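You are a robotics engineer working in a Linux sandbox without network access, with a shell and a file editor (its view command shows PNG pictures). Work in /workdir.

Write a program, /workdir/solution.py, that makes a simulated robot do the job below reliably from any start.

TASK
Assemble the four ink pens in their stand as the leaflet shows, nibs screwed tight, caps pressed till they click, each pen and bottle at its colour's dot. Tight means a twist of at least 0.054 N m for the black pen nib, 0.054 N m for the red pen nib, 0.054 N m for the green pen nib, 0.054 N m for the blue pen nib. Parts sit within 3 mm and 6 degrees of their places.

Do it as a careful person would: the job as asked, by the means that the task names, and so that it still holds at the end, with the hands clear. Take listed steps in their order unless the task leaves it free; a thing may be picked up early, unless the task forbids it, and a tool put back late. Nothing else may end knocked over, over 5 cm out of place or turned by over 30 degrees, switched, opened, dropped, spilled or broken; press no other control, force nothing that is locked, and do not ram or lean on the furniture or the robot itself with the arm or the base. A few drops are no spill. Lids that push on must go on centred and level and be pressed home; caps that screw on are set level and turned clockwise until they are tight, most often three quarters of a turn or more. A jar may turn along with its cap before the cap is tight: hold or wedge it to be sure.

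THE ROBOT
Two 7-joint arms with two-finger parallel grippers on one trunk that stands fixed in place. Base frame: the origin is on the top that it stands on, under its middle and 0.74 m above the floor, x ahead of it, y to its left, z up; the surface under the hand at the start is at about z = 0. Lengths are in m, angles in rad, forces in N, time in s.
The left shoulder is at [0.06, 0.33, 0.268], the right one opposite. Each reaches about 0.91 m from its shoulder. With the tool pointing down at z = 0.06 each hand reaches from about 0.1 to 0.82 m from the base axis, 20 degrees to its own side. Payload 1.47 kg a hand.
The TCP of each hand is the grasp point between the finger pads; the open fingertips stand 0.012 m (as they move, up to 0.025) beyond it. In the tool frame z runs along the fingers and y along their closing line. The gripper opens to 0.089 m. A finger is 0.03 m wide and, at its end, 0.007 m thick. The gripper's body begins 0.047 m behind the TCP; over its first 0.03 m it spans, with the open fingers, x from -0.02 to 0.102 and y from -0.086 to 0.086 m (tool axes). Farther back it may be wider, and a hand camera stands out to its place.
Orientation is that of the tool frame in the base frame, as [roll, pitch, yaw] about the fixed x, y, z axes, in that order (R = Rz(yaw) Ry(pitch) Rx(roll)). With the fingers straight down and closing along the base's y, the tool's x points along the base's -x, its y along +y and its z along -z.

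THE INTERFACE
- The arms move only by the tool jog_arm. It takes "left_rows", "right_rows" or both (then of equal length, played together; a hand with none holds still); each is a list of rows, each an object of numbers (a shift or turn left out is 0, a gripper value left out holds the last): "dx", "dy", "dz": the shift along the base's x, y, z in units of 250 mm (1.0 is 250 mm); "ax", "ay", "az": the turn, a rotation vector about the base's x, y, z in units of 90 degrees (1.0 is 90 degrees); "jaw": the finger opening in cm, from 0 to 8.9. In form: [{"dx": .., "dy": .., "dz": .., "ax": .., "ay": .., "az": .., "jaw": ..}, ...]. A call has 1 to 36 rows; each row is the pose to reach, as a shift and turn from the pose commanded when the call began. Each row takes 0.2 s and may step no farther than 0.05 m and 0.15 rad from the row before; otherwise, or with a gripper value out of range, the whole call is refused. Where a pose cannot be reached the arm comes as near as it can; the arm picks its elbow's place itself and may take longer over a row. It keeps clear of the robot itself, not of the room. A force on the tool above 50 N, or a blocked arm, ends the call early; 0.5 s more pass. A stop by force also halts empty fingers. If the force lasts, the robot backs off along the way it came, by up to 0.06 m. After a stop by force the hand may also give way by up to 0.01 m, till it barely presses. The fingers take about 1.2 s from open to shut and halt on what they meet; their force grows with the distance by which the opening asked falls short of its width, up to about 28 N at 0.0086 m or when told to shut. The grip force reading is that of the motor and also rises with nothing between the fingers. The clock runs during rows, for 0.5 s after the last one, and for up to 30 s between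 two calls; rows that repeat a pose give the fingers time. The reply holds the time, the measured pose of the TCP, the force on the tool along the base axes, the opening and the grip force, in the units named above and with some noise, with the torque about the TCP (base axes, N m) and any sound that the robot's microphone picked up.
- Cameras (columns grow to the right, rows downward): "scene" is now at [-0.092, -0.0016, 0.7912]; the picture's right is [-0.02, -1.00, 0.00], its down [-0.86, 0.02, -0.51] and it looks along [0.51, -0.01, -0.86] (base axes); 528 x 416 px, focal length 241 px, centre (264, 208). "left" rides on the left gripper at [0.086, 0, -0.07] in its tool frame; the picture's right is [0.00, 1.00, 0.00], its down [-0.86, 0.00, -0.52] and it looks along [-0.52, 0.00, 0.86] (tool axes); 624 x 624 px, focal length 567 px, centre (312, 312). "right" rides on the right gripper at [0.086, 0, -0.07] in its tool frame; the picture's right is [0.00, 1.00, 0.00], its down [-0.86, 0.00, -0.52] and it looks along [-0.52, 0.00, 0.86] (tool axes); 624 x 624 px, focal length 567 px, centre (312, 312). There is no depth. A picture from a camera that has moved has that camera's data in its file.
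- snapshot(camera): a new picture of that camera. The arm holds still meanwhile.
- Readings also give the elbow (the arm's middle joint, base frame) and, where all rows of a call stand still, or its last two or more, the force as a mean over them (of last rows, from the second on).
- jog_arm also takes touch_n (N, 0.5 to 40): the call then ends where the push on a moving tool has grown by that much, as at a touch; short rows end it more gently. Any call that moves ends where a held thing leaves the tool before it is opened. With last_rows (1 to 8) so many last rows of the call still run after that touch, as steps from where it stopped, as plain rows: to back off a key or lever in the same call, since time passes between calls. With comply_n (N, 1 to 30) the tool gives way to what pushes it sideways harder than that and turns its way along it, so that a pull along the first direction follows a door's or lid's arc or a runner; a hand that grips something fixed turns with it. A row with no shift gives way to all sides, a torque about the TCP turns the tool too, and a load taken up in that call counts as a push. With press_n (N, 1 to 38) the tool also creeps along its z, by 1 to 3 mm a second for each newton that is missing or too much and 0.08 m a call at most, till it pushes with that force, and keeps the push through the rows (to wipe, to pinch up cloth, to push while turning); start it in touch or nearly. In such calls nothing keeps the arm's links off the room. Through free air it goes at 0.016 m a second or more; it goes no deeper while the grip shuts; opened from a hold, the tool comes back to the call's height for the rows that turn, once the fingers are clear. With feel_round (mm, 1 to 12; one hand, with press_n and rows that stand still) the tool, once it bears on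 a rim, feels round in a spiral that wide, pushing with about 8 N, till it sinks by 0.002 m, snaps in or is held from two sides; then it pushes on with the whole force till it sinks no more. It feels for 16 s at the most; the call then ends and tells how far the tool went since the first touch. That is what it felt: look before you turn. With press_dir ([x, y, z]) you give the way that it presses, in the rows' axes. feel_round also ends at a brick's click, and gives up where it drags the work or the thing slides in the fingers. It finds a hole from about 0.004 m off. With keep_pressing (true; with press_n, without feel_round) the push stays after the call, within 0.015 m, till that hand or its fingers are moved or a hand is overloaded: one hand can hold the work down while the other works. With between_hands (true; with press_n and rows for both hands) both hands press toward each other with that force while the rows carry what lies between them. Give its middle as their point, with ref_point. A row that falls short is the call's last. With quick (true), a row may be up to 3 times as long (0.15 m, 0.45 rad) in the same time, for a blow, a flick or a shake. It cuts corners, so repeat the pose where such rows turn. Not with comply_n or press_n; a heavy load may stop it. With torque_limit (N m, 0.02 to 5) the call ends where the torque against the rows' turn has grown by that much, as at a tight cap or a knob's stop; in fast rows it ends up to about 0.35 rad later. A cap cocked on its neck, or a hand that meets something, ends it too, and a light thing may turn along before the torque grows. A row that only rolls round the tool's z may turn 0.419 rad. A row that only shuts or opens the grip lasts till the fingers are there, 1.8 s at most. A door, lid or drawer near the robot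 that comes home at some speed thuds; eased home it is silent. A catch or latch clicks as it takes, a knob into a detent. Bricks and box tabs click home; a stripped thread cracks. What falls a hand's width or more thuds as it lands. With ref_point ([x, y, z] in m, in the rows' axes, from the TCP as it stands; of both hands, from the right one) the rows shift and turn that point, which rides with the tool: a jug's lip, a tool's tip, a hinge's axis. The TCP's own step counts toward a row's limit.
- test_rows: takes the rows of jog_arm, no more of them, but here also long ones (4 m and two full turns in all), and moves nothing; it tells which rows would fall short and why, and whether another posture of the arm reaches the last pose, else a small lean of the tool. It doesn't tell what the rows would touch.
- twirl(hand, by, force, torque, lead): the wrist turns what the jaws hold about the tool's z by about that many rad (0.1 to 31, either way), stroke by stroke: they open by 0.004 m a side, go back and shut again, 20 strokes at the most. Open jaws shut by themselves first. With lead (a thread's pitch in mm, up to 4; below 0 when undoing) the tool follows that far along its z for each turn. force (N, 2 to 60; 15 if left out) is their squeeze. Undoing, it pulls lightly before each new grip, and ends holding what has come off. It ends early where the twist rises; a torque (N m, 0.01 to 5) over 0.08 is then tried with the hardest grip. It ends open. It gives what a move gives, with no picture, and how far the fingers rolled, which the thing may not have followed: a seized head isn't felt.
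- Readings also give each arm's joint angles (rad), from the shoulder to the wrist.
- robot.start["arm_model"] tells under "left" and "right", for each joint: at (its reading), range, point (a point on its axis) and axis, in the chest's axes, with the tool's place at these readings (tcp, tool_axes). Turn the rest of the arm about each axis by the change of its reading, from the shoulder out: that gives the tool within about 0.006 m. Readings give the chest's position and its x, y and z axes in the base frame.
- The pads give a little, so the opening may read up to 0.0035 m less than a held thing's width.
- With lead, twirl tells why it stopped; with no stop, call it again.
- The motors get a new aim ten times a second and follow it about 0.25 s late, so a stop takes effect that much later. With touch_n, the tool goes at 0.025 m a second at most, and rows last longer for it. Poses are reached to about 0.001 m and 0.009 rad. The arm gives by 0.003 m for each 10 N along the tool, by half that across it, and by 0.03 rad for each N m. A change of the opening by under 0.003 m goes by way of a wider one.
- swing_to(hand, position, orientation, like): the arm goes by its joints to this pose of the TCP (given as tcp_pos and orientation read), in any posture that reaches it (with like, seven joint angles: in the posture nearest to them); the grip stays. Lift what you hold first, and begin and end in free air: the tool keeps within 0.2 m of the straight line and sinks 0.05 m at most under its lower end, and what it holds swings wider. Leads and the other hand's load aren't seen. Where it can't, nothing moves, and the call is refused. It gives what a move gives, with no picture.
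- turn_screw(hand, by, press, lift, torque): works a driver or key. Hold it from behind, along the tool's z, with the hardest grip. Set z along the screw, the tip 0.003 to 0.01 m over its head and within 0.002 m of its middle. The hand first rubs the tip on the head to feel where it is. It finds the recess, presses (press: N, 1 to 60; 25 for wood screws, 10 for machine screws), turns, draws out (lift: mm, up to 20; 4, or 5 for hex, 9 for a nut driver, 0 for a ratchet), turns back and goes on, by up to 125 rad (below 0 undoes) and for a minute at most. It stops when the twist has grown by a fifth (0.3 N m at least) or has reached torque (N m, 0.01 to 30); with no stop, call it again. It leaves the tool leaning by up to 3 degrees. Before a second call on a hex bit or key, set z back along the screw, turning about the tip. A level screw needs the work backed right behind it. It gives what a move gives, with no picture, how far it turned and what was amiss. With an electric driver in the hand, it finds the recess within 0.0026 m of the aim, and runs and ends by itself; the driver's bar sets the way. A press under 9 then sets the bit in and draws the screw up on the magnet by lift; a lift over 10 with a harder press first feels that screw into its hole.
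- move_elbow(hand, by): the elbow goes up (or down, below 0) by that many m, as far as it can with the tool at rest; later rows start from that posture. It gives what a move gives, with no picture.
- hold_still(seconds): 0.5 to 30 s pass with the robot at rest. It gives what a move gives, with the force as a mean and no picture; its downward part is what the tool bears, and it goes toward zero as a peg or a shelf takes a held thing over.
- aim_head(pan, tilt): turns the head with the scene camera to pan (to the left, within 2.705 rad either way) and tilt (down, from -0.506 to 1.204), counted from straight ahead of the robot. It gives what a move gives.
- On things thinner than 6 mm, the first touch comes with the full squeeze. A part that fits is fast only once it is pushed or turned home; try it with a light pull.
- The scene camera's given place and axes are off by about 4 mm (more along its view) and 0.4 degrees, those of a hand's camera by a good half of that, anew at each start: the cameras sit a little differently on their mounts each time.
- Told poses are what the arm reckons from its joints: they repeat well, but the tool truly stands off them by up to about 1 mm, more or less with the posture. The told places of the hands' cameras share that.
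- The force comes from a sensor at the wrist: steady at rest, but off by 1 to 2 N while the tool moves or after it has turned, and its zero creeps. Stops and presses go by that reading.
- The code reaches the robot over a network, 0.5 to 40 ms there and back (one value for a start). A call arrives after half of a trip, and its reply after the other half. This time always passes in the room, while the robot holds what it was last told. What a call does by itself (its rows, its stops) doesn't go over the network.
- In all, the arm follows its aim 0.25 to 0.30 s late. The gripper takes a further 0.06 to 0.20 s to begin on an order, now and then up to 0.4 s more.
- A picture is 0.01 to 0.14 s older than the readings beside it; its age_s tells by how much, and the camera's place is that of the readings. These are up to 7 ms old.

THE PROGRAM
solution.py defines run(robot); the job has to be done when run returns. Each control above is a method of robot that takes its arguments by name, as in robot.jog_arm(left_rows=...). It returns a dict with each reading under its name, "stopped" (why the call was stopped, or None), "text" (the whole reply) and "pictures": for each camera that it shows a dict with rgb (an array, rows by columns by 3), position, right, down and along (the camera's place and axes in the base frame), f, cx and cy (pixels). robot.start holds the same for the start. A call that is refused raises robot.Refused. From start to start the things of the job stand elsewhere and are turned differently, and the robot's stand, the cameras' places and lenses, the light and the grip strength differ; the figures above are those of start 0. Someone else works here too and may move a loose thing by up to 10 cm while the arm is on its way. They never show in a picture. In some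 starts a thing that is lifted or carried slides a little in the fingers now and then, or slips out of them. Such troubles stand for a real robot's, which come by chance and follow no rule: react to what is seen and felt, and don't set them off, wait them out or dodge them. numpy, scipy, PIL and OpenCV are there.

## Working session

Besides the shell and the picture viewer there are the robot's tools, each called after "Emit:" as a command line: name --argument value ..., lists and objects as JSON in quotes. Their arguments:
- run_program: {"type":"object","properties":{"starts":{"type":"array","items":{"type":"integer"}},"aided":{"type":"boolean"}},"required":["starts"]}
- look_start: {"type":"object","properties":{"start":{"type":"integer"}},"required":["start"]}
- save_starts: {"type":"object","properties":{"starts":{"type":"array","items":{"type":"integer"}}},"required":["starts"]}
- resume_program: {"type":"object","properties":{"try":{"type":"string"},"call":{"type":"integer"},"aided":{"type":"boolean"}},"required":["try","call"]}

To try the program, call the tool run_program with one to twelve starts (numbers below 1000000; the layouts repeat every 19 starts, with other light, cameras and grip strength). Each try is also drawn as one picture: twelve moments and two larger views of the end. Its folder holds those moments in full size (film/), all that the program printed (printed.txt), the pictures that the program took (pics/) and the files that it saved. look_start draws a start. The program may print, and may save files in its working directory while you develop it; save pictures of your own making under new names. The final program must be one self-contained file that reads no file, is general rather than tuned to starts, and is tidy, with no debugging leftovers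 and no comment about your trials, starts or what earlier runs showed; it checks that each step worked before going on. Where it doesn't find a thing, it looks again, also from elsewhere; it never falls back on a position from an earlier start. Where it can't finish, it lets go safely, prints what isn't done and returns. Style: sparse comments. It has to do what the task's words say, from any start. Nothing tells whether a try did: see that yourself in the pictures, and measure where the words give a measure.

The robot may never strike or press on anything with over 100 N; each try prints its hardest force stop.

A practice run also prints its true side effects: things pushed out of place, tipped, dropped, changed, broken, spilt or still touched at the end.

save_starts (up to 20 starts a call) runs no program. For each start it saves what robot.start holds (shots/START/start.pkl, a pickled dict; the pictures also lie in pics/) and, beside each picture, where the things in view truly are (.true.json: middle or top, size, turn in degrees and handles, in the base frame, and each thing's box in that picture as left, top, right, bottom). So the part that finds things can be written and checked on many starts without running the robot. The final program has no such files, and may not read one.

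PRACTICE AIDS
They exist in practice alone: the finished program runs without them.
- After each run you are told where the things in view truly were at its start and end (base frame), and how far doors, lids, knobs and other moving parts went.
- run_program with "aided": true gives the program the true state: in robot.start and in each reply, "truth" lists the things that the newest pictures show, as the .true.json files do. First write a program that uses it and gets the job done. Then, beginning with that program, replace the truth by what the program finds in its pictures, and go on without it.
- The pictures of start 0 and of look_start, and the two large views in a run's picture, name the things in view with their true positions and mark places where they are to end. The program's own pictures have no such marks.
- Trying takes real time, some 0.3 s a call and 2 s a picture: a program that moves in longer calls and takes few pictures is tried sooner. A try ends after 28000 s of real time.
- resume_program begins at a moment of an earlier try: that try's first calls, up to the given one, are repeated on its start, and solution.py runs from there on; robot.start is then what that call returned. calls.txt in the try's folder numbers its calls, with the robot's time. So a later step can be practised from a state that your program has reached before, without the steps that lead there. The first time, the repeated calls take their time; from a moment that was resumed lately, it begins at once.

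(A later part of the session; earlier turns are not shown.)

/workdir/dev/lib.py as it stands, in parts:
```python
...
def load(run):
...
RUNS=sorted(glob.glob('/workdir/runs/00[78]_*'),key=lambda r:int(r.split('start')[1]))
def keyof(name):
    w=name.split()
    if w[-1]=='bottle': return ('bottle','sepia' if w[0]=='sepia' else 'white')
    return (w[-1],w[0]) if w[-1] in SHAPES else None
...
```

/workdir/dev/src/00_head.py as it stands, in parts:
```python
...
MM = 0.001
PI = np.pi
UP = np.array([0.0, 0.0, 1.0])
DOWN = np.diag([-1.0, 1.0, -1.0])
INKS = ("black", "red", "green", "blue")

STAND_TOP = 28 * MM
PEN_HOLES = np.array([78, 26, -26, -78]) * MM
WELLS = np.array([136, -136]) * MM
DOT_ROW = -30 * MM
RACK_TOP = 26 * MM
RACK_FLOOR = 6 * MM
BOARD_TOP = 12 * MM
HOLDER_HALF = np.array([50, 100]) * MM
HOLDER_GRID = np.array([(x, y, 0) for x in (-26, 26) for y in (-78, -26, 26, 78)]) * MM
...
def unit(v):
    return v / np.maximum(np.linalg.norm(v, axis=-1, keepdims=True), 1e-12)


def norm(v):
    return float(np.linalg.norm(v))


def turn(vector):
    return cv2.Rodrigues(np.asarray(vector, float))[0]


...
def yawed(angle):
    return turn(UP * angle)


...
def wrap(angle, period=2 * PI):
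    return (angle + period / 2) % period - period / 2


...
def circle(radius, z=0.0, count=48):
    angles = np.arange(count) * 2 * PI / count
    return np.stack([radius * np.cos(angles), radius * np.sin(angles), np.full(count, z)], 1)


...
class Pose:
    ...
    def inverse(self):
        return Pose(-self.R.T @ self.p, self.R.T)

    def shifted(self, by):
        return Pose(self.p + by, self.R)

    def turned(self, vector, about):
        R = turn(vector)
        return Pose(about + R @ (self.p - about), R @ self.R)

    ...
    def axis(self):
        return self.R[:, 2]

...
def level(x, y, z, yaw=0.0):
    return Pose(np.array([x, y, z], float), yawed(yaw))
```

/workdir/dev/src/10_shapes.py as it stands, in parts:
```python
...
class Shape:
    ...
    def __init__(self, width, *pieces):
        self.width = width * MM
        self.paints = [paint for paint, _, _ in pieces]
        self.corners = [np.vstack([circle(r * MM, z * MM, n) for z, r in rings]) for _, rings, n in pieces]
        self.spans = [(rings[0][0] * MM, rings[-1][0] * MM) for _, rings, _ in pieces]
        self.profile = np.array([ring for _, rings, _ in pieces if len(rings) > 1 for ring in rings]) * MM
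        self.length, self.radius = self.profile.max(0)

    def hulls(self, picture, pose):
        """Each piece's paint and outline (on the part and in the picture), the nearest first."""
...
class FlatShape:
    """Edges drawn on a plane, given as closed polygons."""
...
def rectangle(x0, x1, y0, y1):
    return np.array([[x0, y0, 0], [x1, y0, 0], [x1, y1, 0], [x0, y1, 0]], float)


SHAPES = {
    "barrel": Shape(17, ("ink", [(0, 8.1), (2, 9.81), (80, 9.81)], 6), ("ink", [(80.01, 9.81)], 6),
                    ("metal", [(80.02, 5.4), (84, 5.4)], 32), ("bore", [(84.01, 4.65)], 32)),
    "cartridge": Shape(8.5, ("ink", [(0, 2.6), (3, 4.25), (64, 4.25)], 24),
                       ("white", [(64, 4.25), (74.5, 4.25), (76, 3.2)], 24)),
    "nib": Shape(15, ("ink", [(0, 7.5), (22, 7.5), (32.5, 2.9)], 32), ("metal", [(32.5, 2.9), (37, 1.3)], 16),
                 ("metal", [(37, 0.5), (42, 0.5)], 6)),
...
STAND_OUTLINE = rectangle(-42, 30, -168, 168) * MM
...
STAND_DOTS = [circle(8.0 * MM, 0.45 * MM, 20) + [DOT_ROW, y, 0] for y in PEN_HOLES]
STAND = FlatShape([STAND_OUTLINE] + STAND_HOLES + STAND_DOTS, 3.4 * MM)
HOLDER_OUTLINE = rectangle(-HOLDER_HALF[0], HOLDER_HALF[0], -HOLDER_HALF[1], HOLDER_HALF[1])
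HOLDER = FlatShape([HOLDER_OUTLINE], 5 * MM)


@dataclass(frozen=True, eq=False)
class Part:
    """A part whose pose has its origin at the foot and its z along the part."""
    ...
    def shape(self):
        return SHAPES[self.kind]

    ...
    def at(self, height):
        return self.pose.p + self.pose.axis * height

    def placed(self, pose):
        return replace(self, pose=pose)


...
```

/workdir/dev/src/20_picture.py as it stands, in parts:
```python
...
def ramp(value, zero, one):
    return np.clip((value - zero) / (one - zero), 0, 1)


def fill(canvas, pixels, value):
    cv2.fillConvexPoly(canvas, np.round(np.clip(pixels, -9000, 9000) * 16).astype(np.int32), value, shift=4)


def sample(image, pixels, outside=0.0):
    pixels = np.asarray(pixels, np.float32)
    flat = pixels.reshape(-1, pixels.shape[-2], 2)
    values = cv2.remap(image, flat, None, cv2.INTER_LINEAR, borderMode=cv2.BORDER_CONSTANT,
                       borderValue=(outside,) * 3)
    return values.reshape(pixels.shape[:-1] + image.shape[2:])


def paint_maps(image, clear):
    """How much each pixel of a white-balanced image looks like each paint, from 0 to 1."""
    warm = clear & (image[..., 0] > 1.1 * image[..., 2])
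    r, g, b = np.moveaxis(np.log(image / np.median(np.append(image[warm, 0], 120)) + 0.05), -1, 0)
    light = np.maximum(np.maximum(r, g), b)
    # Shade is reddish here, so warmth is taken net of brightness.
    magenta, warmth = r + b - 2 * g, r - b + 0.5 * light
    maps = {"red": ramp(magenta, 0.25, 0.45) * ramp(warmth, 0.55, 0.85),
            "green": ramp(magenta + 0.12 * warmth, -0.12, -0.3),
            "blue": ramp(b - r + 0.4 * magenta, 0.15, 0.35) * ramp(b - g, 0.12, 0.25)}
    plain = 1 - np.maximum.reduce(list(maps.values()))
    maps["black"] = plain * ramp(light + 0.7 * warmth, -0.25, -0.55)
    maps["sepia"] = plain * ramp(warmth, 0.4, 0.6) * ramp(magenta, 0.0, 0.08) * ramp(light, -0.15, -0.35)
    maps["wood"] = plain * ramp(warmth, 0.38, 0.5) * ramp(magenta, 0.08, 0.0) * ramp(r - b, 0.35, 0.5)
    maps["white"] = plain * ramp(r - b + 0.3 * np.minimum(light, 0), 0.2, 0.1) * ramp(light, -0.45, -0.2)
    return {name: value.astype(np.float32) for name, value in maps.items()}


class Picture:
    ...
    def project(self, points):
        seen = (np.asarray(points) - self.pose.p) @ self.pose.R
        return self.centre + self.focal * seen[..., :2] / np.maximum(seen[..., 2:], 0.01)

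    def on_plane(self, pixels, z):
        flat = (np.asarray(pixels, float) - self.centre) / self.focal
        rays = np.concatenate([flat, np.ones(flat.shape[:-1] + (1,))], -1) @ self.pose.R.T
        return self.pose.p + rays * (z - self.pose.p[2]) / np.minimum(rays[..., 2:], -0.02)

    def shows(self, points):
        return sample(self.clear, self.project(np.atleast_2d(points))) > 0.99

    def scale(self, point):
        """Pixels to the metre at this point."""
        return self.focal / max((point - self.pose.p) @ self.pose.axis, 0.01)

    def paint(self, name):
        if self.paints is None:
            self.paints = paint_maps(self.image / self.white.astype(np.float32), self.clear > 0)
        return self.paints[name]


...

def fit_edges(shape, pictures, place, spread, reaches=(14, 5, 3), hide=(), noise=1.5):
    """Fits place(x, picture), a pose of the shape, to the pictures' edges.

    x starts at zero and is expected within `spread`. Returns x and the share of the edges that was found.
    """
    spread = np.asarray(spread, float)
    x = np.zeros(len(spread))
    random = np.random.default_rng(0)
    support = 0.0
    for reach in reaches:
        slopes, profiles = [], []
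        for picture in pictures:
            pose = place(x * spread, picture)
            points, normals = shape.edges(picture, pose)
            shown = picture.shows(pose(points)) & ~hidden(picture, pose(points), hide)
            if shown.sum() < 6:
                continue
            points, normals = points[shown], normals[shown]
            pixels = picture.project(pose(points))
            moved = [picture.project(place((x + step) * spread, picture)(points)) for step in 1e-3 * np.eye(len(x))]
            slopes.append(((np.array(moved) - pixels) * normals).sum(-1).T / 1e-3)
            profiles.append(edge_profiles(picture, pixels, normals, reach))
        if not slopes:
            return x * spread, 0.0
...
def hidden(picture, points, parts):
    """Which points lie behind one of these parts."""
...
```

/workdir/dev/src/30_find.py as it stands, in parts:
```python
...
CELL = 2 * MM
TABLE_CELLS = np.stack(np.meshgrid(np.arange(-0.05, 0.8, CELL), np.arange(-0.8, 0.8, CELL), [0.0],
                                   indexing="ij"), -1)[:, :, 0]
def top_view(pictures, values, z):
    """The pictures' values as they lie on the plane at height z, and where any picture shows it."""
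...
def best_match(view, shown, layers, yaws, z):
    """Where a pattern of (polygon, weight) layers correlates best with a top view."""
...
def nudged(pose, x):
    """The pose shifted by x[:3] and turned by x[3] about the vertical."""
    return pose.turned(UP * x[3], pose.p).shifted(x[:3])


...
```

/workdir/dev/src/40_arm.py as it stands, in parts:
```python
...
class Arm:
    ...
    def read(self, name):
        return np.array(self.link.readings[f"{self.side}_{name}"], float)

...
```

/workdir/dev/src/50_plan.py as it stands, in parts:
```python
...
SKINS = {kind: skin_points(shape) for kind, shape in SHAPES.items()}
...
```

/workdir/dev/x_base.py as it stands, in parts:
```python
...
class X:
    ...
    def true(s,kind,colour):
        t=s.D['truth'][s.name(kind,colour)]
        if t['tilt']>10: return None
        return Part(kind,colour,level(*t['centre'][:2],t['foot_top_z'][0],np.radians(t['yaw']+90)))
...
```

View /workdir/pics/v2.png

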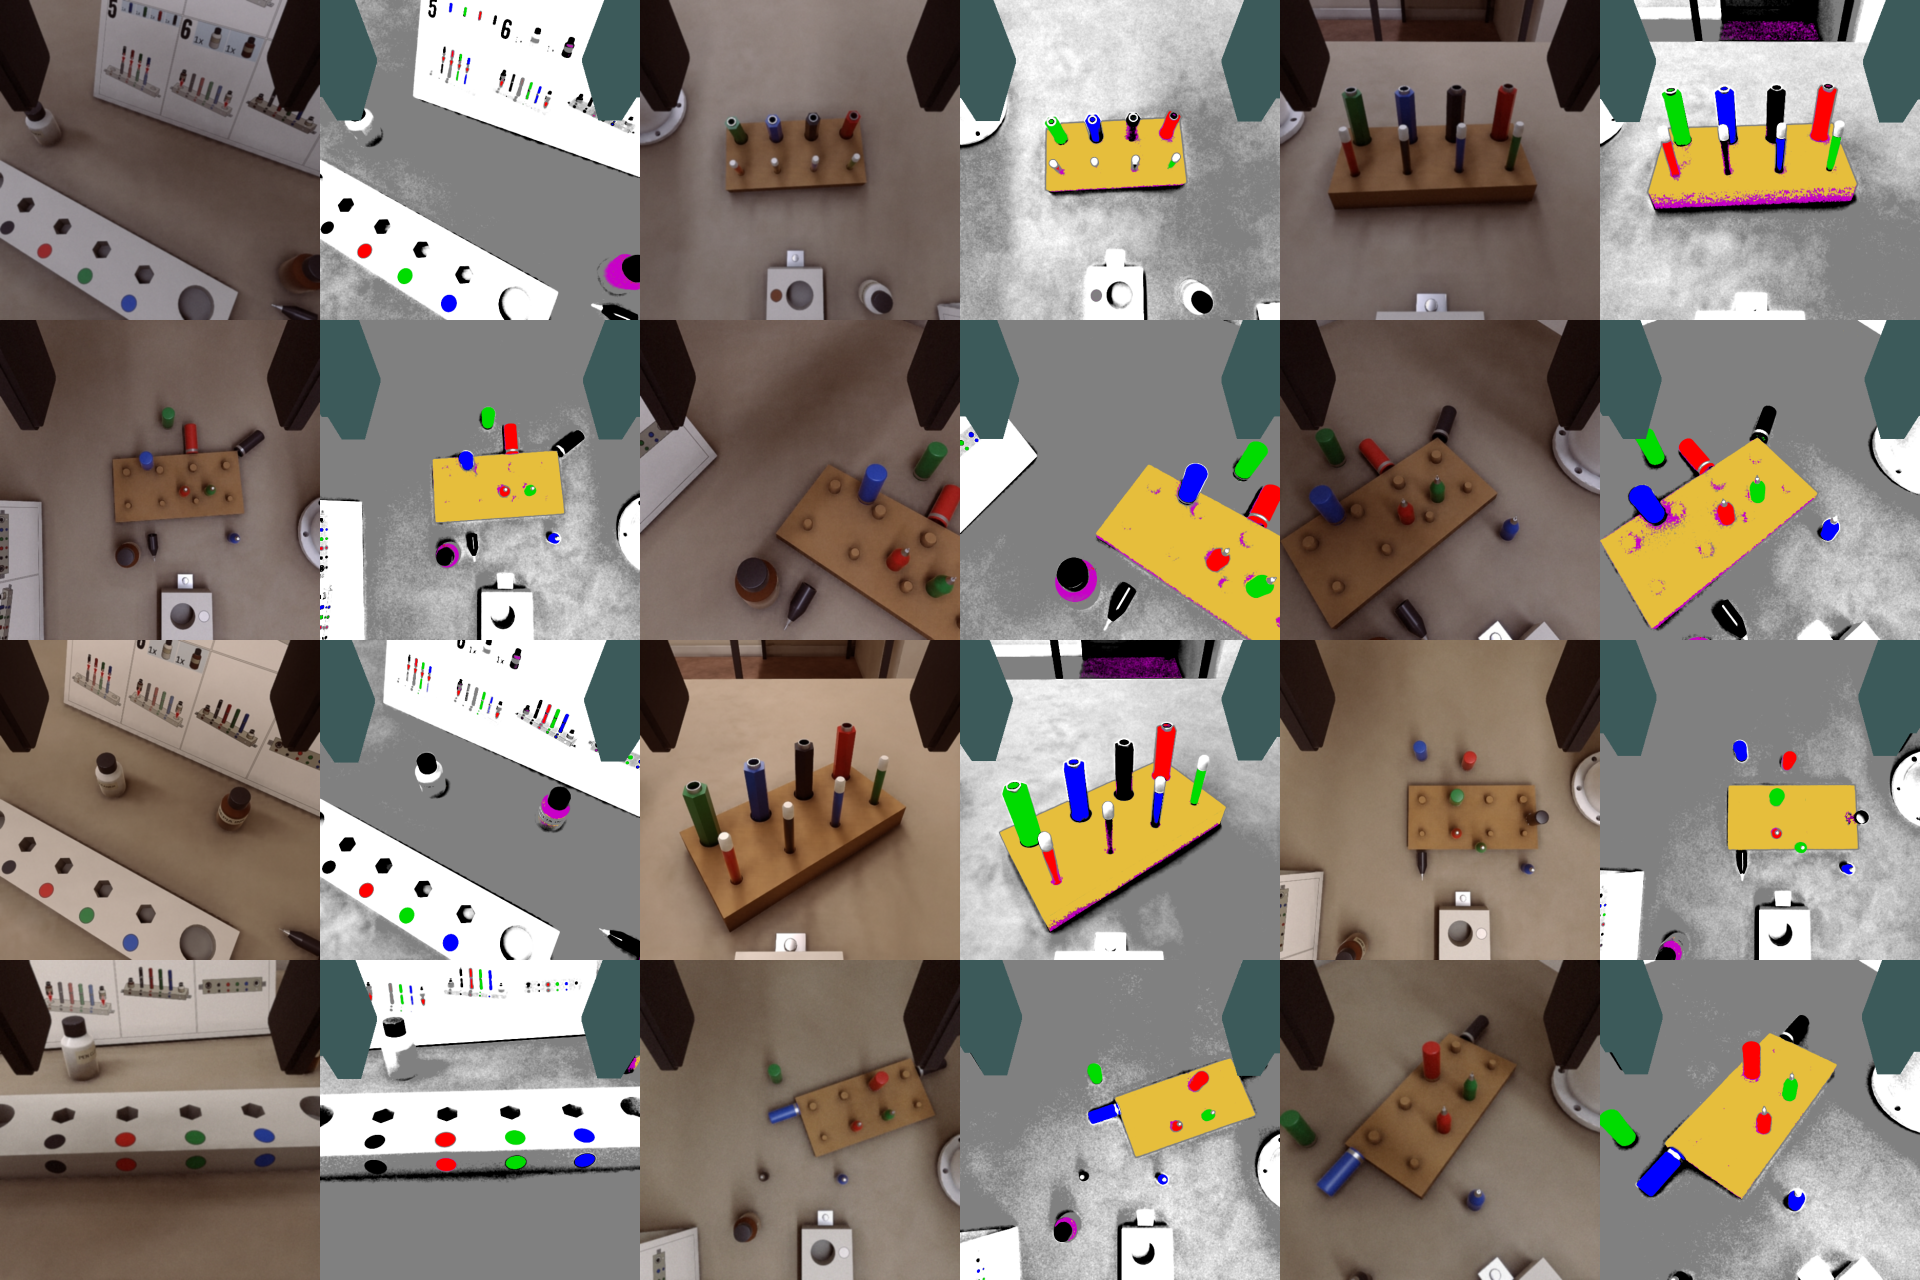

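```bash
cd /workdir/dev; python3 - <<'E'
s=open('src/20_picture.py').read()
s=s.replace('ramp(magenta, 0.08, 0.0) * ramp(r - b, 0.35, 0.5)','ramp(magenta, 0.16, 0.08) * ramp(r - b, 0.35, 0.5)')
s=s.replace('ramp(r - b + 0.3 * np.minimum(light, 0), 0.2, 0.1) * ramp(light, -0.45, -0.2)','ramp(r - b, 0.14, 0.07) * ramp(light, -0.45, -0.2)')
open('src/20_picture.py','w').write(s)
s=open('src/10_shapes.py').read()
s=s.replace('''        self.length, self.radius = self.profile.max(0)
''','''        self.length, self.radius = self.profile.max(0)
        self.patches = {paint: np.array(rings) * MM for paint, rings, _ in pieces if rings[-1][0] - rings[0][0] > 4}
''')
s=s.replace('(32.5, 2.9)], 32), ("metal", [(32.5, 2.9)','(32, 3.0)], 32), ("metal", [(32, 3.0)')
open('src/10_shapes.py','w').write(s)
E
cat > src/35_parts.py <<'E'
def find_holders(pictures):
    """The wooden rack and peg board, as far as the pictures show them; their heights tell them apart."""
    found = {}
    woods = [picture.paint("wood") for picture in pictures]
    layers = [(rectangle(-62, 62, -112, 112) * MM, -1.5), (HOLDER_OUTLINE, 1)]
    view, shown = top_view(pictures, woods, BOARD_TOP)
    while len(found) < 2 and (view > 0.5).sum() * CELL ** 2 > 0.006:
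        near = cv2.dilate(cv2.erode((view > 0.5).astype(np.uint8), np.ones((9, 9))), np.ones((41, 41))) > 0
        score, guess = best_match(view, shown & near, layers, np.radians(np.arange(0, 180, 3)), BOARD_TOP)
        if score < 0.35:
            break
        fits = []
        for name, top in HOLDER_TOPS.items():
            start = level(*guess.p[:2], top, guess.yaw)
            x, support = fit_edges(HOLDER, pictures, lambda x, _: nudged(start, x), [0.008, 0.008, 0.0005, 0.04],
                                   (24, 10, 4, 3))
            fits.append((support, name, nudged(start, x)))
        support, name, pose = max(fits, key=lambda fit: fit[0])
        corners = np.any([picture.shows(pose(HOLDER_OUTLINE)) for picture in pictures], 0)
        if support > 0.45 and corners.sum() >= 2:
            found.setdefault(name, pose)
        fill(view, (guess(1.2 * HOLDER_OUTLINE) - TABLE_CELLS[0, 0])[:, 1::-1] / CELL, 0)
    return found


def climb(merit, starts, spread, rounds=5, count=60):
    """A random search round the best of the starts, narrowing by rounds. Returns the best row and its merit."""
    random = np.random.default_rng(0)
    rows = np.atleast_2d(starts)
    for round_ in range(rounds + 1):
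        merits = merit(rows)
        rows = rows[np.argsort(-merits)[:5]]
        if round_ < rounds:
            tries = rows[random.integers(len(rows), size=count)]
            rows = np.vstack([rows, tries + random.normal(size=tries.shape) * spread * 0.65 ** round_])
    return rows[0], float(merits.max())


def find_leaflet(pictures):
    shares, ys = np.array([0.04, 0.2, 0.45, 0.7, 0.95]), np.linspace(-0.2, 0.2, 9)
    inside = np.array([(0.139 * s, y, 0.265 * s) for s in shares for y in ys])
    outside = np.array([(-0.012, y, 0) for y in ys] + [(0.139 * s, y, 0.265 * s) for s in shares for y in (-0.222, 0.222)])

    def merit(rows):
        frames = Rotation.from_rotvec(rows[:, 2:] * UP).as_matrix()
        total = 0
        for points, sign in ((inside, 1), (outside, -1)):
            spots = points @ frames.transpose(0, 2, 1) + (rows * [1, 1, 0])[:, None]
            for picture, white in zip(pictures, whites):
                total = total + sign * sample(white, picture.project(spots)).sum(1)
        return total

    whites = [(cv2.morphologyEx(p.paint("white"), cv2.MORPH_CLOSE, np.ones((15, 15))) - 0.6) * p.clear for p in pictures]
    grid = itertools.product(np.arange(0.3, 0.7, 0.02), np.arange(-0.4, 0.4, 0.04), np.arange(-0.8, 0.81, 0.1))
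    (x, y, yaw), score = climb(merit, list(grid), [0.012, 0.03, 0.06], 7, 100)
    return level(x, y, 0, yaw) if score > 12 else None


def probes(rings, feet, axes, eye):
    """Points inside and just outside the outline of a round piece, for many poses at once."""
    sight = unit(feet + axes * rings[:, 0].mean() - eye)
    side = unit(np.cross(axes, sight))
    along = np.cross(sight, side)
    sin, cos = (axes * along).sum(1)[:, None], np.abs((axes * sight).sum(1))[:, None]

    def points(heights, aside, ahead):
        return (feet[:, None] + heights[..., None] * axes[:, None]
                + aside[..., None] * side[:, None] + ahead[..., None] * along[:, None])

    heights = np.linspace(rings[0, 0] + 1.5 * MM, rings[-1, 0] - 1.5 * MM, 6)
    radii = np.interp(heights, *rings.T)
    ends = np.repeat([-0.6, 0, 0, 0, 0, 0.6] * radii, 3)
    inside = points(np.repeat(heights, 3), np.outer(radii, [-0.6, 0, 0.6]).ravel(), ends * cos)
    angles = np.radians([-60, -25, 25, 60, 120, 155, 205, 240])
    reach = np.hypot(np.sin(angles), cos * np.cos(angles))
    height, radius = np.moveaxis(rings[(np.stack([sin * np.cos(angles), reach], -1) @ rings.T).argmax(-1)], -1, 0)
    margin = 2.5 * MM
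    beyond = points(height, (radius / reach + margin) * np.sin(angles), (radius * cos ** 2 / reach + margin) * np.cos(angles))
    beside = points(np.repeat(heights[1:-1], 2), np.tile([-1, 1], 4) * (rings[:, 1].max() + margin), 0 * cos)
    return inside, np.concatenate([beyond, beside], 1)


class Evidence:
    """The paints in some pictures, less the pixels that known things account for."""

    def __init__(self, pictures):
        self.pictures = pictures
        self.free = [picture.clear.copy() for picture in pictures]

    def cover(self, points):
        for picture, free in zip(self.pictures, self.free):
            if ((points - picture.pose.p) @ picture.pose.axis).min() > 0.03:
                fill(free, cv2.convexHull(picture.project(points).astype(np.float32))[:, 0], 0)

    def account_for(self, part):
        for corners in part.shape.corners:
            self.cover(part.pose(corners + MM * unit(corners - corners.mean(0))))

    def likeness(self, rings, paint, feet, axes):
        """For many poses at once, how well the paint fills the outline and stops there."""
        total, weight = 0, 0.25
        for picture, free in zip(self.pictures, self.free):
            values, shares = [], []
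            for points in probes(rings, feet, axes, picture.pose.p):
                pixels = picture.project(points)
                seen = sample(free, pixels)
                values.append((sample(picture.paint(paint), pixels) * seen).sum(1) / (seen.sum(1) + 1e-6))
                shares.append(seen.mean(1))
            total, weight = total + (values[0] - values[1]) * shares[0] * shares[1], weight + shares[0] * shares[1]
        return total / weight

    def blobs(self, paint):
        for picture, free in zip(self.pictures, self.free):
            mask = (cv2.blur(picture.paint(paint) * free, (5, 5)) > 0.55).astype(np.uint8)
            _, _, stats, centres = cv2.connectedComponentsWithStats(cv2.morphologyEx(mask, cv2.MORPH_OPEN, np.ones((5, 5))))
            for area, centre in zip(stats[1:, cv2.CC_STAT_AREA], centres[1:]):
                if 5 * MM < np.sqrt(area) / picture.scale(picture.on_plane(centre, 0.02)) < 60 * MM:
                    yield picture, centre


def telltale(kind, colour, sunk=0.0):
    """The rings and the paint of the piece by which a part is spotted."""
    if kind == "bottle":
        return SHAPES[kind].patches["black"], "black"
    rings = SHAPES[kind].patches["ink"]
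    if sunk:
        rings = np.vstack([[sunk, np.interp(sunk, *rings.T)], rings[rings[:, 0] > sunk]])
    return rings, colour


def directions(bearings, tilts):
    return np.stack([np.cos(bearings) * np.sin(tilts), np.sin(bearings) * np.sin(tilts), np.cos(tilts)], -1)


def resting_pose(middle, height, bearing_, tilt):
    """The pose whose point at this height is at the middle; a lying barrel has a flat side down."""
    R = yawed(bearing_) @ turn([0, tilt, 0]) @ yawed(PI / 2)
    return Pose(middle - height * R[:, 2], R)


E
sed -i 's/^BOARD_TOP = 12 \* MM/BOARD_TOP = 12 * MM\nHOLDER_TOPS = {"rack": RACK_TOP, "board": BOARD_TOP}/' src/00_head.py
cat >> lib.py <<'E'
def full_truth(r,T):
    for f in glob.glob('/workdir/shots/%d/pics/*.true.json'%(int(r.split('start')[1])%19)):
        j=json.load(open(f))
        for t in (j if isinstance(j,list) else j['things']): T.setdefault(t['name'],t)
    return T
E
cat > t7.py <<'E'
from lib import *
for r in RUNS:
    P,T,st=load(r);full_truth(r,T);o=[]
    for tags in(('rack',),('loose',)):
        t0=time.time();H=find_holders([p for p in P if p.tag in tags]);t0=time.time()-t0
        for n,h in H.items():
            t=T.get('barrel holder' if n=='rack' else 'nib holder')
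            o+=[n,t and (h.p-t['centre'])[:2]*1000,t and round(np.degrees(wrap(h.yaw-np.radians(t['yaw']),PI)),1),round(t0,1)]
    t0=time.time();l=find_leaflet([p for p in P if p.tag in('wide','bottles')]+[P[2],P[10]]);t0=time.time()-t0;t=T['leaflet']
    print(r[-7:],*o,'leaf',l and l.inverse()(t['centre'])[:2]*1000,l and round(np.degrees(l.yaw)-t['yaw']-90,1),round(t0,1))
E
python3 t7.py
```

```text
_start0 rack [ 0.65 -0.9 ] -0.6 0.3 board None None 0.4 leaf [85.35 15.12] -3.9 0.2
_start1 rack [1.67 1.57] 0.7 0.2 board [0.95 0.02] -0.0 0.3 leaf [98.35 -5.31] -3.3 0.2
_start5 rack [0.33 0.23] -0.4 0.2 board [-0.17  0.77] -0.5 0.3 leaf [92.02 11.45] -3.8 0.2
_start6 rack [-0.77 -0.49] 0.1 0.2 board [-1.08 -0.54] 0.3 0.3 leaf [103.69   6.79] 0.0 0.2Traceback (most recent call last):
  File "/workdir/dev/t7.py", line 9, in <module>
    t0=time.time();l=find_leaflet([p for p in P if p.tag in('wide','bottles')]+[P[2],P[10]]);t0=time.time()-t0;t=T['leaflet']
                                                                                                                 ~^^^^^^^^^^^
KeyError: 'leaflet'
```

```bash
cd /workdir/dev; sed -i "s/t=T\['leaflet'\]/t=T.get('leaflet')/; s/'leaf',l and l.inv/'leaf',t and l and l.inv/; s/,l and round(np.degrees(l.yaw)/,t and l and round(np.degrees(l.yaw)/" t7.py; python3 t7.py
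```

```text
_start0 rack [ 0.65 -0.9 ] -0.6 0.3 board None None 0.4 leaf [85.35 15.12] -3.9 0.2
_start1 rack [1.67 1.57] 0.7 0.2 board [0.95 0.02] -0.0 0.3 leaf [98.35 -5.31] -3.3 0.2
_start5 rack [0.33 0.23] -0.4 0.2 board [-0.17  0.77] -0.5 0.3 leaf [92.02 11.45] -3.8 0.2
_start6 rack [-0.77 -0.49] 0.1 0.2 board [-1.08 -0.54] 0.3 0.4 leaf [103.69   6.79] 0.0 0.2
_start7 rack None None 0.2 board None None 0.3 leaf None None 0.2
_start8 rack [ 1.56 -0.6 ] -0.4 0.2 board [ 0.54 -0.12] 0.2 0.3 leaf [96.41 -6.86] -2.2 0.2
_start9 rack None None 0.2 board [-1.94 -0.59] 0.4 0.3 leaf [100.9   -3.16] 1.5 0.2
start10 rack [-0.32 -1.2 ] 0.0 0.2 board [0.1 0.3] 0.0 0.3 leaf [103.01   2.59] 0.1 0.2
start11 rack [-0.76 -2.23] -0.3 0.2 board [0.17 0.52] 0.1 0.3 leaf [87.32  3.35] 1.5 0.2
start13 rack None None 0.2 board None None 0.3 leaf None None 0.2
start14 rack None None 0.2 board None None 0.3 leaf [101.76   5.3 ] -0.4 0.2
start15 rack None None 0.2 board None None 0.3 leaf None None 0.2
start17 rack None None 0.2 board [-2.22  1.39] -0.2 0.3 leaf [93.45 -5.77] -2.8 0.2
```

```bash
cd /workdir/dev; python3 - <<'E'
s=open('src/20_picture.py').read()
s=s.replace('reaches=(14, 5, 3), hide=(), noise=1.5):','reaches=(14, 5, 3), hide=(), above=-1.0, noise=1.5):')
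s=s.replace('''            shown = picture.shows(pose(points)) & ~hidden(picture, pose(points), hide)
''','''            spots = pose(points)
            shown = picture.shows(spots) & ~hidden(picture, spots, hide) & (spots[:, 2] > above)
''')
open('src/20_picture.py','w').write(s)
E
cat > src/55_scene.py <<'E'
# ---------------------------------------------------------------- the scene

RESTING_TILTS = {"barrel": [90], "cartridge": [90], "nib": [90, 108], "cap": [90], "bottle": [90]}


class Scene:
    """Where things were last seen."""

    def __init__(self, stand):
        self.stand = stand
        self.fixtures = {"stand": stand}
        self.parts = {}
        self.seated = set()

    def floor(self, points):
        """The height of the surface under each point."""
        points = np.atleast_2d(points)
        heights = np.zeros(len(points))
        for name, outline in (("stand", STAND_OUTLINE), ("rack", HOLDER_OUTLINE), ("board", HOLDER_OUTLINE)):
            if name in self.fixtures:
                local = self.fixtures[name].inverse()(points)
                over = ((local > outline.min(0) - 3 * MM) & (local < outline.max(0) + 3 * MM))[:, :2].all(1)
                heights[over] = self.fixtures[name].p[2]
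        return heights

    def sunk(self, part):
        """How deep a standing part is in a hole."""
        depth = self.floor(part.pose.p)[0] - part.pose.p[2]
        return min(depth, 22 * MM) if part.upright and depth > 5 * MM else 0.0

    def others(self, key):
        return [part for part in self.parts.values() if part.key != key]

    def obstacles(self, but=None):
        return np.vstack([pose(SKINS[name]) for name, pose in self.fixtures.items()]
                         + [part.pose(SKINS[part.kind]) for part in self.others(but)])

    def evidence(self, pictures, parts):
        evidence = Evidence(pictures)
        if "leaflet" in self.fixtures:
            evidence.cover(self.fixtures["leaflet"](LEAFLET_PRINT))
        for y in np.r_[PEN_HOLES, WELLS]:
            for spot in STAND_MARKS:
                evidence.cover(self.stand(spot + [0, y, 0]))
        for part in parts:
            evidence.account_for(part)
        return evidence

    def likeness(self, part, evidence):
        rings, paint = telltale(part.kind, part.colour, self.sunk(part))
        return float(evidence.likeness(rings, paint, part.pose.p[None], part.pose.axis[None])[0])

    def fit(self, part, pictures, slack=2 * MM, free=False):
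        """The part fitted to the pictures' edges, and the share of its edges that was found."""
        def place(x, _=None):
            return part.pose.turned(x[3:], part.middle).shifted(x[:3])

        lift, lean = (slack, 0.1) if free else (0.4 * MM, 0.004)
        spin = 0.1 if part.kind == "barrel" or not part.upright else 1e-3
        reach = int(np.clip(2.5 * slack * max(picture.scale(part.middle) for picture in pictures), 5, 24))
        sunk = self.sunk(part)
        x, support = fit_edges(part.shape, pictures, place, [slack, slack, lift, lean, lean, spin], (reach, 4, 3),
                               self.others(part.key), part.pose.p[2] + sunk + MM if sunk else -1)
        return part.placed(place(x)), support

    def guesses(self, kind, colour, blobs):
        """Ways in which the part could make these blobs: rows of its telltale's middle, its bearing and its tilt."""
        shape = SHAPES[kind]
        height = telltale(kind, colour)[0][[0, -1], 0].mean()
        for tilt in np.radians([0] + RESTING_TILTS[kind]):
            rest = ((shape.profile - [height, 0]) @ [-np.cos(tilt), np.sin(tilt)]).max()
            spots = np.array([picture.on_plane(centre, floor + rest) for picture, centre in blobs
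                              for floor in (0, BOARD_TOP, RACK_TOP, STAND_TOP)]).reshape(-1, 3)
            spots = spots[(np.abs(self.floor(spots) + rest - spots[:, 2]) < 1.5 * MM) & on_table(spots)]
            rows = [(*spot, way, tilt) for spot in spots for way in (np.arange(12) * PI / 6 if tilt else [0])]
            if rows:
                yield np.array(rows), height, 0.0
        if "rack" in self.fixtures and kind in ("barrel", "cartridge"):
            rack, sunk = self.fixtures["rack"], RACK_TOP - RACK_FLOOR
            yield np.array([(*spot, rack.yaw, 0) for spot in rack(HOLDER_GRID + UP * (height - sunk))]), height, sunk

    def best_part(self, evidence, colour, kinds):
        """The part with this telltale paint that the evidence supports best."""
        blobs, ranked, fits = list(evidence.blobs(colour)), [], []
        for kind in kinds:
            for rows, height, sunk in self.guesses(kind, colour, blobs):
                def merit(rows):
                    axes = directions(rows[:, 3], rows[:, 4])
                    return evidence.likeness(*telltale(kind, colour, sunk), rows[:, :3] - height * axes, axes)

                spread = np.array([1, 1, 0, 0, 0]) * MM if sunk else np.array([3 * MM, 3 * MM, 0, 0.2, 0])
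                row, score = climb(merit, rows, spread, 3, 30)
                ranked.append((score, Part(kind, colour, resting_pose(row[:3], height, *row[3:]))))
        ranked.sort(key=lambda entry: -entry[0])
        for score, part in ranked[:5]:
            if score > max(0.3, ranked[0][0] - 0.25):
                for option in lookalikes(part):
                    fitted, support = self.fit(option, evidence.pictures)
                    fits.append((self.likeness(fitted, evidence), support, fitted))
        return max(fits, key=lambda fit: fit[0] + fit[1], default=(0, 0, None))

    def spot_parts(self, pictures):
        """All loose parts that the pictures show, each with a rating."""
        evidence = self.evidence(pictures, [self.parts[key] for key in self.seated])
        found = {}
        for colour in ("green", "blue", "red", "black"):
            kinds = [kind for kind in ("barrel", "cartridge", "nib", "cap") if (kind, colour) not in self.seated]
            if colour == "black":
                kinds += ["bottle" for filling in FILLINGS if ("bottle", filling) not in self.seated]
            while kinds:
                score, support, part = self.best_part(evidence, colour, sorted(set(kinds)))
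                if score < 0.3 or support < 0.3:
                    break
                if part.kind == "bottle":
                    part = replace(part, colour=filling_of(part, pictures))
                found.setdefault(part.key, (score, support, part))
                kinds.remove(part.kind)
                evidence.account_for(part)
        return found


E
cat >> src/35_parts.py <<'E'
def on_table(points):
    return ((points > TABLE_CELLS[0, 0]) & (points < TABLE_CELLS[-1, -1]))[:, :2].all(1)


def lookalikes(part):
    """The part, and for one that lies also the part end for end, since their paint looks the same."""
    if part.upright or part.kind == "bottle":
        return [part]
    middle = part.at(part.shape.patches["ink"][[0, -1], 0].mean())
    return [part, part.placed(part.pose.turned(PI * part.pose.R[:, 1], middle))]


def filling_of(bottle, pictures):
    body = bottle.pose(np.vstack([circle(r * MM, z * MM, 12) for r, z in ((15, 44), (15, 38), (15, 5))]))
    brown = np.concatenate([sample(p.paint("sepia"), p.project(body))[p.shows(body)] for p in pictures])
    return "sepia" if brown.sum() > 0.12 * len(brown) else "white"


E
python3 - <<'E'
s=open('src/00_head.py').read()
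s=s.replace('INKS = ("black", "red", "green", "blue")\n','INKS = ("black", "red", "green", "blue")\nFILLINGS = ("sepia", "white")\n')
open('src/00_head.py','w').write(s)
s=open('src/10_shapes.py').read()
s=s.replace('STAND = FlatShape','''STAND_MARKS = [circle(11 * MM, 0, 12), circle(9 * MM, 0, 12) + [DOT_ROW, 0, 0],
               circle(9 * MM, -42 * MM, 12)[:, ::-1] - UP * STAND_TOP / 2]
STAND = FlatShape''')
s=s.replace('HOLDER = FlatShape([HOLDER_OUTLINE], 5 * MM)\n','''HOLDER = FlatShape([HOLDER_OUTLINE], 5 * MM)
LEAFLET_PRINT = np.array([[10, -200, 20], [139, -200, 265], [139, 200, 265], [10, 200, 20]]) * MM
''')
open('src/10_shapes.py','w').write(s)
s=open('src/50_plan.py').read()
import re
s=re.sub(r'LEAFLET_FACE = .*\n','',s)
open('src/50_plan.py','w').write(s)
E
cat >> lib.py <<'E'
def compare(found,T,quiet=False):
    TK={keyof(n):t for n,t in T.items() if keyof(n)};o=[]
    for k,(sc,su,p) in found.items():
        t=TK.get(k);e=norm(p.middle-t['centre'])*1000 if t else -1
        tl=np.degrees(np.arccos(np.clip(p.pose.axis[2],-1,1)))
        bad=t is None or e>4 or abs(tl-t['tilt'])>8
        if bad or not quiet: o.append(f"{'**' if bad else ''}{k[1][:3]}-{k[0][:3]} {sc:.2f}/{su:.2f} e{e:.0f}"+(f" t{tl:.0f}/{t and t['tilt']}" if tl>5 or (t and t['tilt']>5) else ''))
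    return '; '.join(o)
E
cat > t8.py <<'E'
from lib import *
for r in RUNS:
    P,T,st=load(r);full_truth(r,T);S=Scene(st);print(r[-7:])
    S.fixtures['leaflet']=find_leaflet([p for p in P if p.tag in('wide','bottles')]+[P[2],P[10]])
    for ps in([P[8],P[9]],P[15:19],[P[1],P[7]]):
        S.fixtures.update(find_holders(ps));t0=time.time()
        F=S.spot_parts(ps);print('  ',len(F),round(time.time()-t0,1),'min %.2f %.2f'%(min([f[0] for f in F.values()],default=0),min([f[1] for f in F.values()],default=0)),compare(F,T,r!=RUNS[0]))
E
python3 t8.py
```

```text
_start0
   9 0.9 min 0.37 0.36 gre-bar 0.85/0.90 e1; gre-car 0.49/0.97 e1; blu-bar 0.75/0.90 e1; red-bar 0.76/0.96 e1; red-car 0.37/0.95 e1; bla-bar 0.76/0.94 e2; **bla-cap 0.61/0.42 e1070 t0/90; **bla-car 0.44/0.66 e168 t90/0; **bla-nib 0.63/0.36 e1051 t72/0
   10 1.7 min 0.61 0.76 gre-cap 0.94/0.90 e2; gre-nib 0.76/0.81 e2; blu-cap 0.92/0.78 e2; blu-nib 0.73/0.87 e2; red-cap 0.92/0.76 e1; red-nib 0.73/0.89 e2; bla-nib 0.77/0.93 e2; **bla-car 0.67/0.98 e393 t90/0; sep-bot 0.70/0.94 e2; bla-cap 0.61/0.77 e2 t90/90
   4 0.4 min 0.48 0.51 blu-nib 0.67/0.81 e2; whi-bot 0.89/0.93 e1; sep-bot 0.87/0.79 e2; **bla-nib 0.48/0.51 e553 t90/0
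_start1
   11 0.9 min 0.33 0.53 **bla-cap 0.58/0.53 e1161 t90/0; **bla-nib 0.76/0.58 e963 t90/0; **bla-car 0.45/0.72 e60 t90/0
   10 1.7 min 0.49 0.60 **blu-nib 0.75/0.90 e-1; **bla-car 0.73/0.60 e453 t90/0
   4 0.4 min 0.39 0.40 **bla-nib 0.56/0.40 e7; **bla-bar 0.39/0.46 e92 t90/0
_start5
   8 0.8 min 0.58 0.50 **bla-cap 0.58/0.50 e1098 t90/0; **bla-nib 0.76/0.50 e1049 t90/0
   8 1.4 min 0.60 0.78 
   8 0.6 min 0.30 0.32 **bla-nib 0.50/0.63 e588 t72/0; **bla-cap 0.46/0.46 e593 t90/0; **bla-bar 0.30/0.53 e134 t90/0; **bla-car 0.45/0.32 e154
_start6
   10 0.9 min 0.35 0.35 **bla-bar 0.66/1.00 e410; **bla-nib 0.54/0.62 e570 t90/0; **bla-cap 0.60/0.52 e1219 t90/90; **bla-car 0.53/0.54 e66 t90/0; **whi-bot 0.71/0.35 e657 t90/0
   10 1.6 min 0.49 0.48 **bla-car 0.49/0.52 e405 t90/0; **bla-cap 0.50/0.48 e9 t90/90
   4 0.5 min 0.54 0.31 **bla-car 0.54/0.55 e85 t90/0; **bla-nib 0.55/0.31 e8
_start7
   10 0.9 min 0.33 0.40 **bla-cap 0.65/0.40 e1045; **bla-nib 0.61/0.50 e972 t108/0; **bla-car 0.36/0.52 e197 t90/0
   10 1.8 min 0.36 0.45 **bla-car 0.36/0.45 e686 t90/0
   6 0.6 min 0.31 0.43 **gre-nib 0.31/0.48 e14 t72/0; **red-nib 0.49/0.43 e15 t72/0
_start8
   9 0.9 min 0.31 0.33 **bla-cap 0.63/0.33 e1129; **bla-nib 0.56/0.42 e1000 t108/90
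   10 1.8 min 0.60 0.81 **bla-car 0.69/0.87 e484 t90/0
   6 0.6 min 0.44 0.47 **bla-cap 0.58/0.51 e136 t90/0; **bla-nib 0.44/0.47 e438 t0/90
_start9
   9 0.8 min 0.30 0.61 **bla-cap 0.60/0.61 e1119 t90/0; **bla-nib 0.70/0.74 e1062 t90/0
   10 1.7 min 0.54 0.51 **bla-car 0.54/0.51 e472 t90/0
   9 0.9 min 0.31 0.36 **red-nib 0.62/0.66 e696; **bla-car 0.46/0.86 e51; **bla-nib 0.31/0.36 e243 t108/0
start10
   10 1.0 min 0.37 0.40 **bla-cap 0.57/0.40 e1188 t90/90; **bla-nib 0.77/0.48 e943 t108/108; **bla-car 0.37/0.76 e207 t90/0
   10 2.0 min 0.64 0.78 **blu-nib 0.73/0.90 e-1; **bla-car 0.70/0.78 e443 t90/0
   5 0.6 min 0.40 0.62 **bla-car 0.40/0.75 e50
start11
   9 0.8 min 0.32 0.48 **blu-car 0.32/0.53 e39 t90/0; **bla-cap 0.60/0.48 e1213 t90/0; **bla-nib 0.68/0.67 e1050 t90/0
   10 1.6 min 0.45 0.77 **bla-car 0.71/0.93 e460 t90/0
   9 0.9 min 0.36 0.53 **red-cap 0.73/1.00 e756 t90/0; **bla-cap 0.72/0.80 e794 t90/0; **bla-car 0.36/0.53 e534 t90/0
start13
   9 0.9 min 0.35 0.39 **bla-cap 0.68/0.39 e1085; **bla-nib 0.60/0.47 e971 t72/0
   10 1.6 min 0.69 0.81 **blu-cap 0.92/0.97 e-1; **blu-nib 0.92/0.90 e-1 t90/None; **bla-car 0.73/0.92 e442 t90/0
   6 0.5 min 0.35 0.42 **bla-nib 0.45/0.60 e546 t72/0; **bla-cap 0.36/0.65 e649 t90/0; **bla-car 0.35/0.42 e474 t90/0
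start14
   8 0.8 min 0.31 0.42 **bla-cap 0.67/0.42 e1058; **bla-nib 0.61/0.67 e1013 t108/0
   10 1.6 min 0.47 0.48 **bla-car 0.47/0.48 e380
   10 0.8 min 0.39 0.36 **red-nib 0.45/0.36 e596 t72/0; **bla-cap 0.71/0.83 e615; **bla-car 0.39/0.83 e47 t90/0; **bla-nib 0.49/0.51 e529 t108/0; **bla-bar 0.40/0.49 e107 t90/0
start15
   7 0.7 min 0.55 0.36 **bla-cap 0.68/0.36 e1035; **bla-nib 0.55/0.67 e948 t108/90
   10 1.6 min 0.45 0.74 **blu-cap 0.94/0.95 e-1; **blu-nib 0.73/0.90 e-1; **bla-car 0.74/0.96 e381 t90/0
   7 0.7 min 0.34 0.51 **blu-nib 0.66/0.87 e-1; **red-nib 0.64/0.62 e5; **bla-nib 0.70/0.89 e2 t108/90; **bla-cap 0.34/0.51 e514 t90/0
start17
   9 1.0 min 0.37 0.50 **bla-nib 0.51/0.55 e501 t90/90; **whi-bot 0.50/0.53 e29 t90/0; **bla-car 0.39/0.50 e208 t90/0
   9 1.7 min 0.65 0.83 
   9 0.9 min 0.44 0.57 **gre-cap 0.75/0.80 e4; **bla-cap 0.44/0.57 e15 t90/0
```

```bash
cd /workdir/dev; python3 - <<'E'
s=open('src/35_parts.py').read()
a=s.index('    def cover(self');b=s.index('    def blobs(self')
s=s[:a]+'''    def cover(self, points):
        for picture, free in zip(self.pictures, self.free):
            ahead = points[(points - picture.pose.p) @ picture.pose.axis > 0.03]
            if len(ahead) > 2:
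                fill(free, cv2.convexHull(picture.project(ahead).astype(np.float32))[:, 0], 0)

    def account_for(self, part):
        for corners in part.shape.corners:
            self.cover(part.pose(corners + MM * unit(corners - corners.mean(0))))

    def likeness(self, telltales, feet, axes):
        """For many poses at once, how well the paints fill their outlines and stop there, and in how many views."""
        score, views = 0, 0
        for rings, paint, share in telltales:
            total, weight = 0, 0
            for picture, free in zip(self.pictures, self.free):
                inside, outside, trust = probes(rings, feet, axes, picture.pose.p)
                values = []
                for pixels in (picture.project(inside), picture.project(outside)):
                    seen = sample(free, pixels)
                    values.append((sample(picture.paint(paint), pixels) * seen).sum(1) / (seen.sum(1) + 1e-6))
                    trust = trust * ramp(seen.mean(1), 0.15, 0.9)
                total, weight = total + (values[0] - values[1]) * trust, weight + trust
            score, views = score + share * total / (weight + 0.15), views + share * weight
        return score, views

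'''+s[b:]
s=s.replace('''    return inside, np.concatenate([beyond, beside], 1)
''','''    return inside, np.concatenate([beyond, beside], 1), ramp(sin[:, 0], 0.05, 0.55)
''').replace('"""Points inside and just outside the outline of a round piece, for many poses at once."""','"""For many poses of a round piece: points inside and just outside its outline, and how fully it faces the eye."""')
a=s.index('def telltale(');b=s.index('def directions')
s=s[:a]+'''def telltales(kind, colour, sunk=0.0):
    """The pieces by which a part is known: their rings, their paint and their share in the verdict."""
    patches = SHAPES[kind].patches
    if kind == "bottle":
        return [(patches["black"], "black", 1.0)]
    rings = patches["ink"]
    if sunk:
        rings = np.vstack([[sunk, np.interp(sunk, *rings.T)], rings[rings[:, 0] > sunk]])
    if kind == "cartridge":
        return [(rings, "dark" if colour == "black" else colour, 0.65), (patches["white"], "white", 0.35)]
    return [(rings, colour, 1.0)]


'''+s[b:]
s=s.replace('part.pose.turned(PI * part.pose.R[:, 1], middle)','part.pose.turned(PI * UP, middle)')
open('src/35_parts.py','w').write(s)
s=open('src/20_picture.py').read()
s=s.replace('''    return {name: value.astype''','''    maps["dark"] = np.minimum(maps["black"] + maps["sepia"], 1)
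    return {name: value.astype''')
s=s.replace('ramp(r - b, 0.14, 0.07) * ramp(light, -0.45, -0.2)','ramp(r - b + 0.3 * np.minimum(light, 0), 0.15, 0.08) * ramp(light, -0.45, -0.2)')
open('src/20_picture.py','w').write(s)
s=open('src/10_shapes.py').read()
import re
s=re.sub(r'LEAFLET_PRINT = .*\n','LEAFLET_PRINT = np.array([(139 * s, y, 265 * s) for s in np.linspace(0.07, 1, 8) for y in range(-210, 211, 30)]) * MM\nOUTLINES = {"stand": STAND_OUTLINE, "rack": HOLDER_OUTLINE, "board": HOLDER_OUTLINE}\n',s)
open('src/10_shapes.py','w').write(s)
s=open('src/55_scene.py').read()
s=s.replace('''        for name, outline in (("stand", STAND_OUTLINE), ("rack", HOLDER_OUTLINE), ("board", HOLDER_OUTLINE)):
            if name in self.fixtures:
                local = self.fixtures[name].inverse()(points)
                over = ((local > outline.min(0) - 3 * MM) & (local < outline.max(0) + 3 * MM))[:, :2].all(1)
                heights[over] = self.fixtures[name].p[2]
''','''        for pose, outline in self.blocks():
            local = pose.inverse()(points)
            heights[((local > outline.min(0) - 3 * MM) & (local < outline.max(0) + 3 * MM))[:, :2].all(1)] = pose.p[2]
''')
s=s.replace('''    def floor(self''','''    def blocks(self):
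        return [(self.fixtures[name], outline) for name, outline in OUTLINES.items() if name in self.fixtures]

    def floor(self''')
s=s.replace('''        for part in parts:
            evidence.account_for''','''        for pose, outline in self.blocks():
            evidence.cover_shade(pose(outline) * [1, 1, 0])
        for part in parts:
            evidence.account_for''')
s=s.replace('''        rings, paint = telltale(part.kind, part.colour, self.sunk(part))
        return float(evidence.likeness(rings, paint, part.pose.p[None], part.pose.axis[None])[0])
''','''        score, views = evidence.likeness(telltales(*part.key, self.sunk(part)), part.pose.p[None], part.pose.axis[None])
        return float(score[0]), float(views[0])
''')
s=s.replace('height = telltale(kind, colour)[0][[0, -1], 0].mean()','height = telltales(kind, colour)[0][0][[0, -1], 0].mean()')
s=s.replace('evidence.likeness(*telltale(kind, colour, sunk), rows[:, :3] - height * axes, axes)','evidence.likeness(telltales(kind, colour, sunk), rows[:, :3] - height * axes, axes)[0]')
s=s.replace('fits.append((self.likeness(fitted, evidence), support','fits.append((self.likeness(fitted, evidence)[0], support')
open('src/55_scene.py','w').write(s)
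s=open('src/35_parts.py').read()
s=s.replace('''    def account_for(self''','''    def cover_shade(self, footprint):
        """Covers the dark seam under those sides of a block that face the camera."""
        for picture, free in zip(self.pictures, self.free):
            for a, b in zip(footprint, np.roll(footprint, -1, 0)):
                outward = np.cross(unit(b - a), UP)
                seam = np.array([end + by for end in (a, b) for by in (4 * MM * outward, 7 * MM * UP)])
                if (picture.pose.p - a) @ outward > -0.02 and ((seam - picture.pose.p) @ picture.pose.axis).min() > 0.03:
                    fill(free, cv2.convexHull(picture.project(seam).astype(np.float32))[:, 0], 0)

    def account_for(self''')
open('src/35_parts.py','w').write(s)
E
cat > t8.py <<'E'
from lib import *
for r in RUNS:
    P,T,st=load(r);full_truth(r,T);S=Scene(st)
    S.fixtures['leaflet']=find_leaflet([p for p in P if p.tag in('wide','bottles')]+[P[2],P[10]])
    ps=[P[8],P[9]]+P[15:19]+[P[1],P[7]]
    t0=time.time();S.fixtures.update(find_holders(ps))
    F=S.spot_parts(ps);print(r[-7:],len(S.fixtures),len(F),round(time.time()-t0,1),'min %.2f %.2f'%(min([f[0] for f in F.values()],default=0),min([f[1] for f in F.values()],default=0)),compare(F,T,r!=RUNS[7]),'MISS',[keyof(n) for n in T if keyof(n) and keyof(n) not in F])
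E
python3 t8.py
```

```text
_start0 4 18 6.3 min 0.49 0.76  MISS []
_start1 4 18 5.4 min 0.51 0.52 **blu-nib 0.78/0.90 e-1; **bla-cap 0.65/0.52 e20 t90/0 MISS []
_start5 4 18 5.6 min 0.47 0.37 **bla-cap 0.69/0.37 e1053 MISS []
_start6 4 18 5.3 min 0.51 0.37 **bla-cap 0.61/0.37 e1152 t0/90 MISS []
_start7 4 18 5.1 min 0.51 0.43 **bla-cap 0.71/0.43 e1045 MISS []
_start8 4 18 5.5 min 0.50 0.40 **bla-cap 0.70/0.40 e1130 MISS []
_start9 4 18 4.4 min 0.35 0.43 **bla-cap 0.68/0.43 e1054 MISS []
start10 4 18 4.4 min 0.47 0.68 gre-cap 0.96/0.95 e1; gre-bar 0.86/0.87 e1; gre-nib 0.79/0.91 e1; gre-car 0.65/0.85 e0; blu-cap 0.96/0.98 e1; **blu-nib 0.75/0.90 e-1; blu-bar 0.68/0.87 e0; blu-car 0.47/0.82 e1; red-bar 0.83/0.89 e1; red-cap 0.86/0.84 e1 t90/90; red-nib 0.78/0.88 e1; red-car 0.52/0.95 e0; bla-nib 0.75/0.88 e1 t108/108; bla-bar 0.84/0.84 e0; whi-bot 0.89/0.68 e0; sep-bot 0.89/0.78 e1; bla-cap 0.66/0.81 e1 t90/90; bla-car 0.49/0.75 e1 MISS []
start11 4 18 4.7 min 0.42 0.74  MISS []
start13 4 18 4.8 min 0.44 0.81 **blu-cap 0.95/0.97 e-1; **blu-nib 0.95/0.91 e-1 t90/None MISS []
start14 4 18 4.7 min 0.51 0.39 **bla-cap 0.73/0.39 e1058 MISS []
start15 4 18 5.5 min 0.46 0.37 **blu-cap 0.96/0.93 e-1; **blu-nib 0.77/0.89 e-1; **bla-nib 0.75/0.77 e2 t108/90; **bla-cap 0.74/0.37 e1035 MISS []
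start17 4 18 6.1 min 0.49 0.70  MISS []
```

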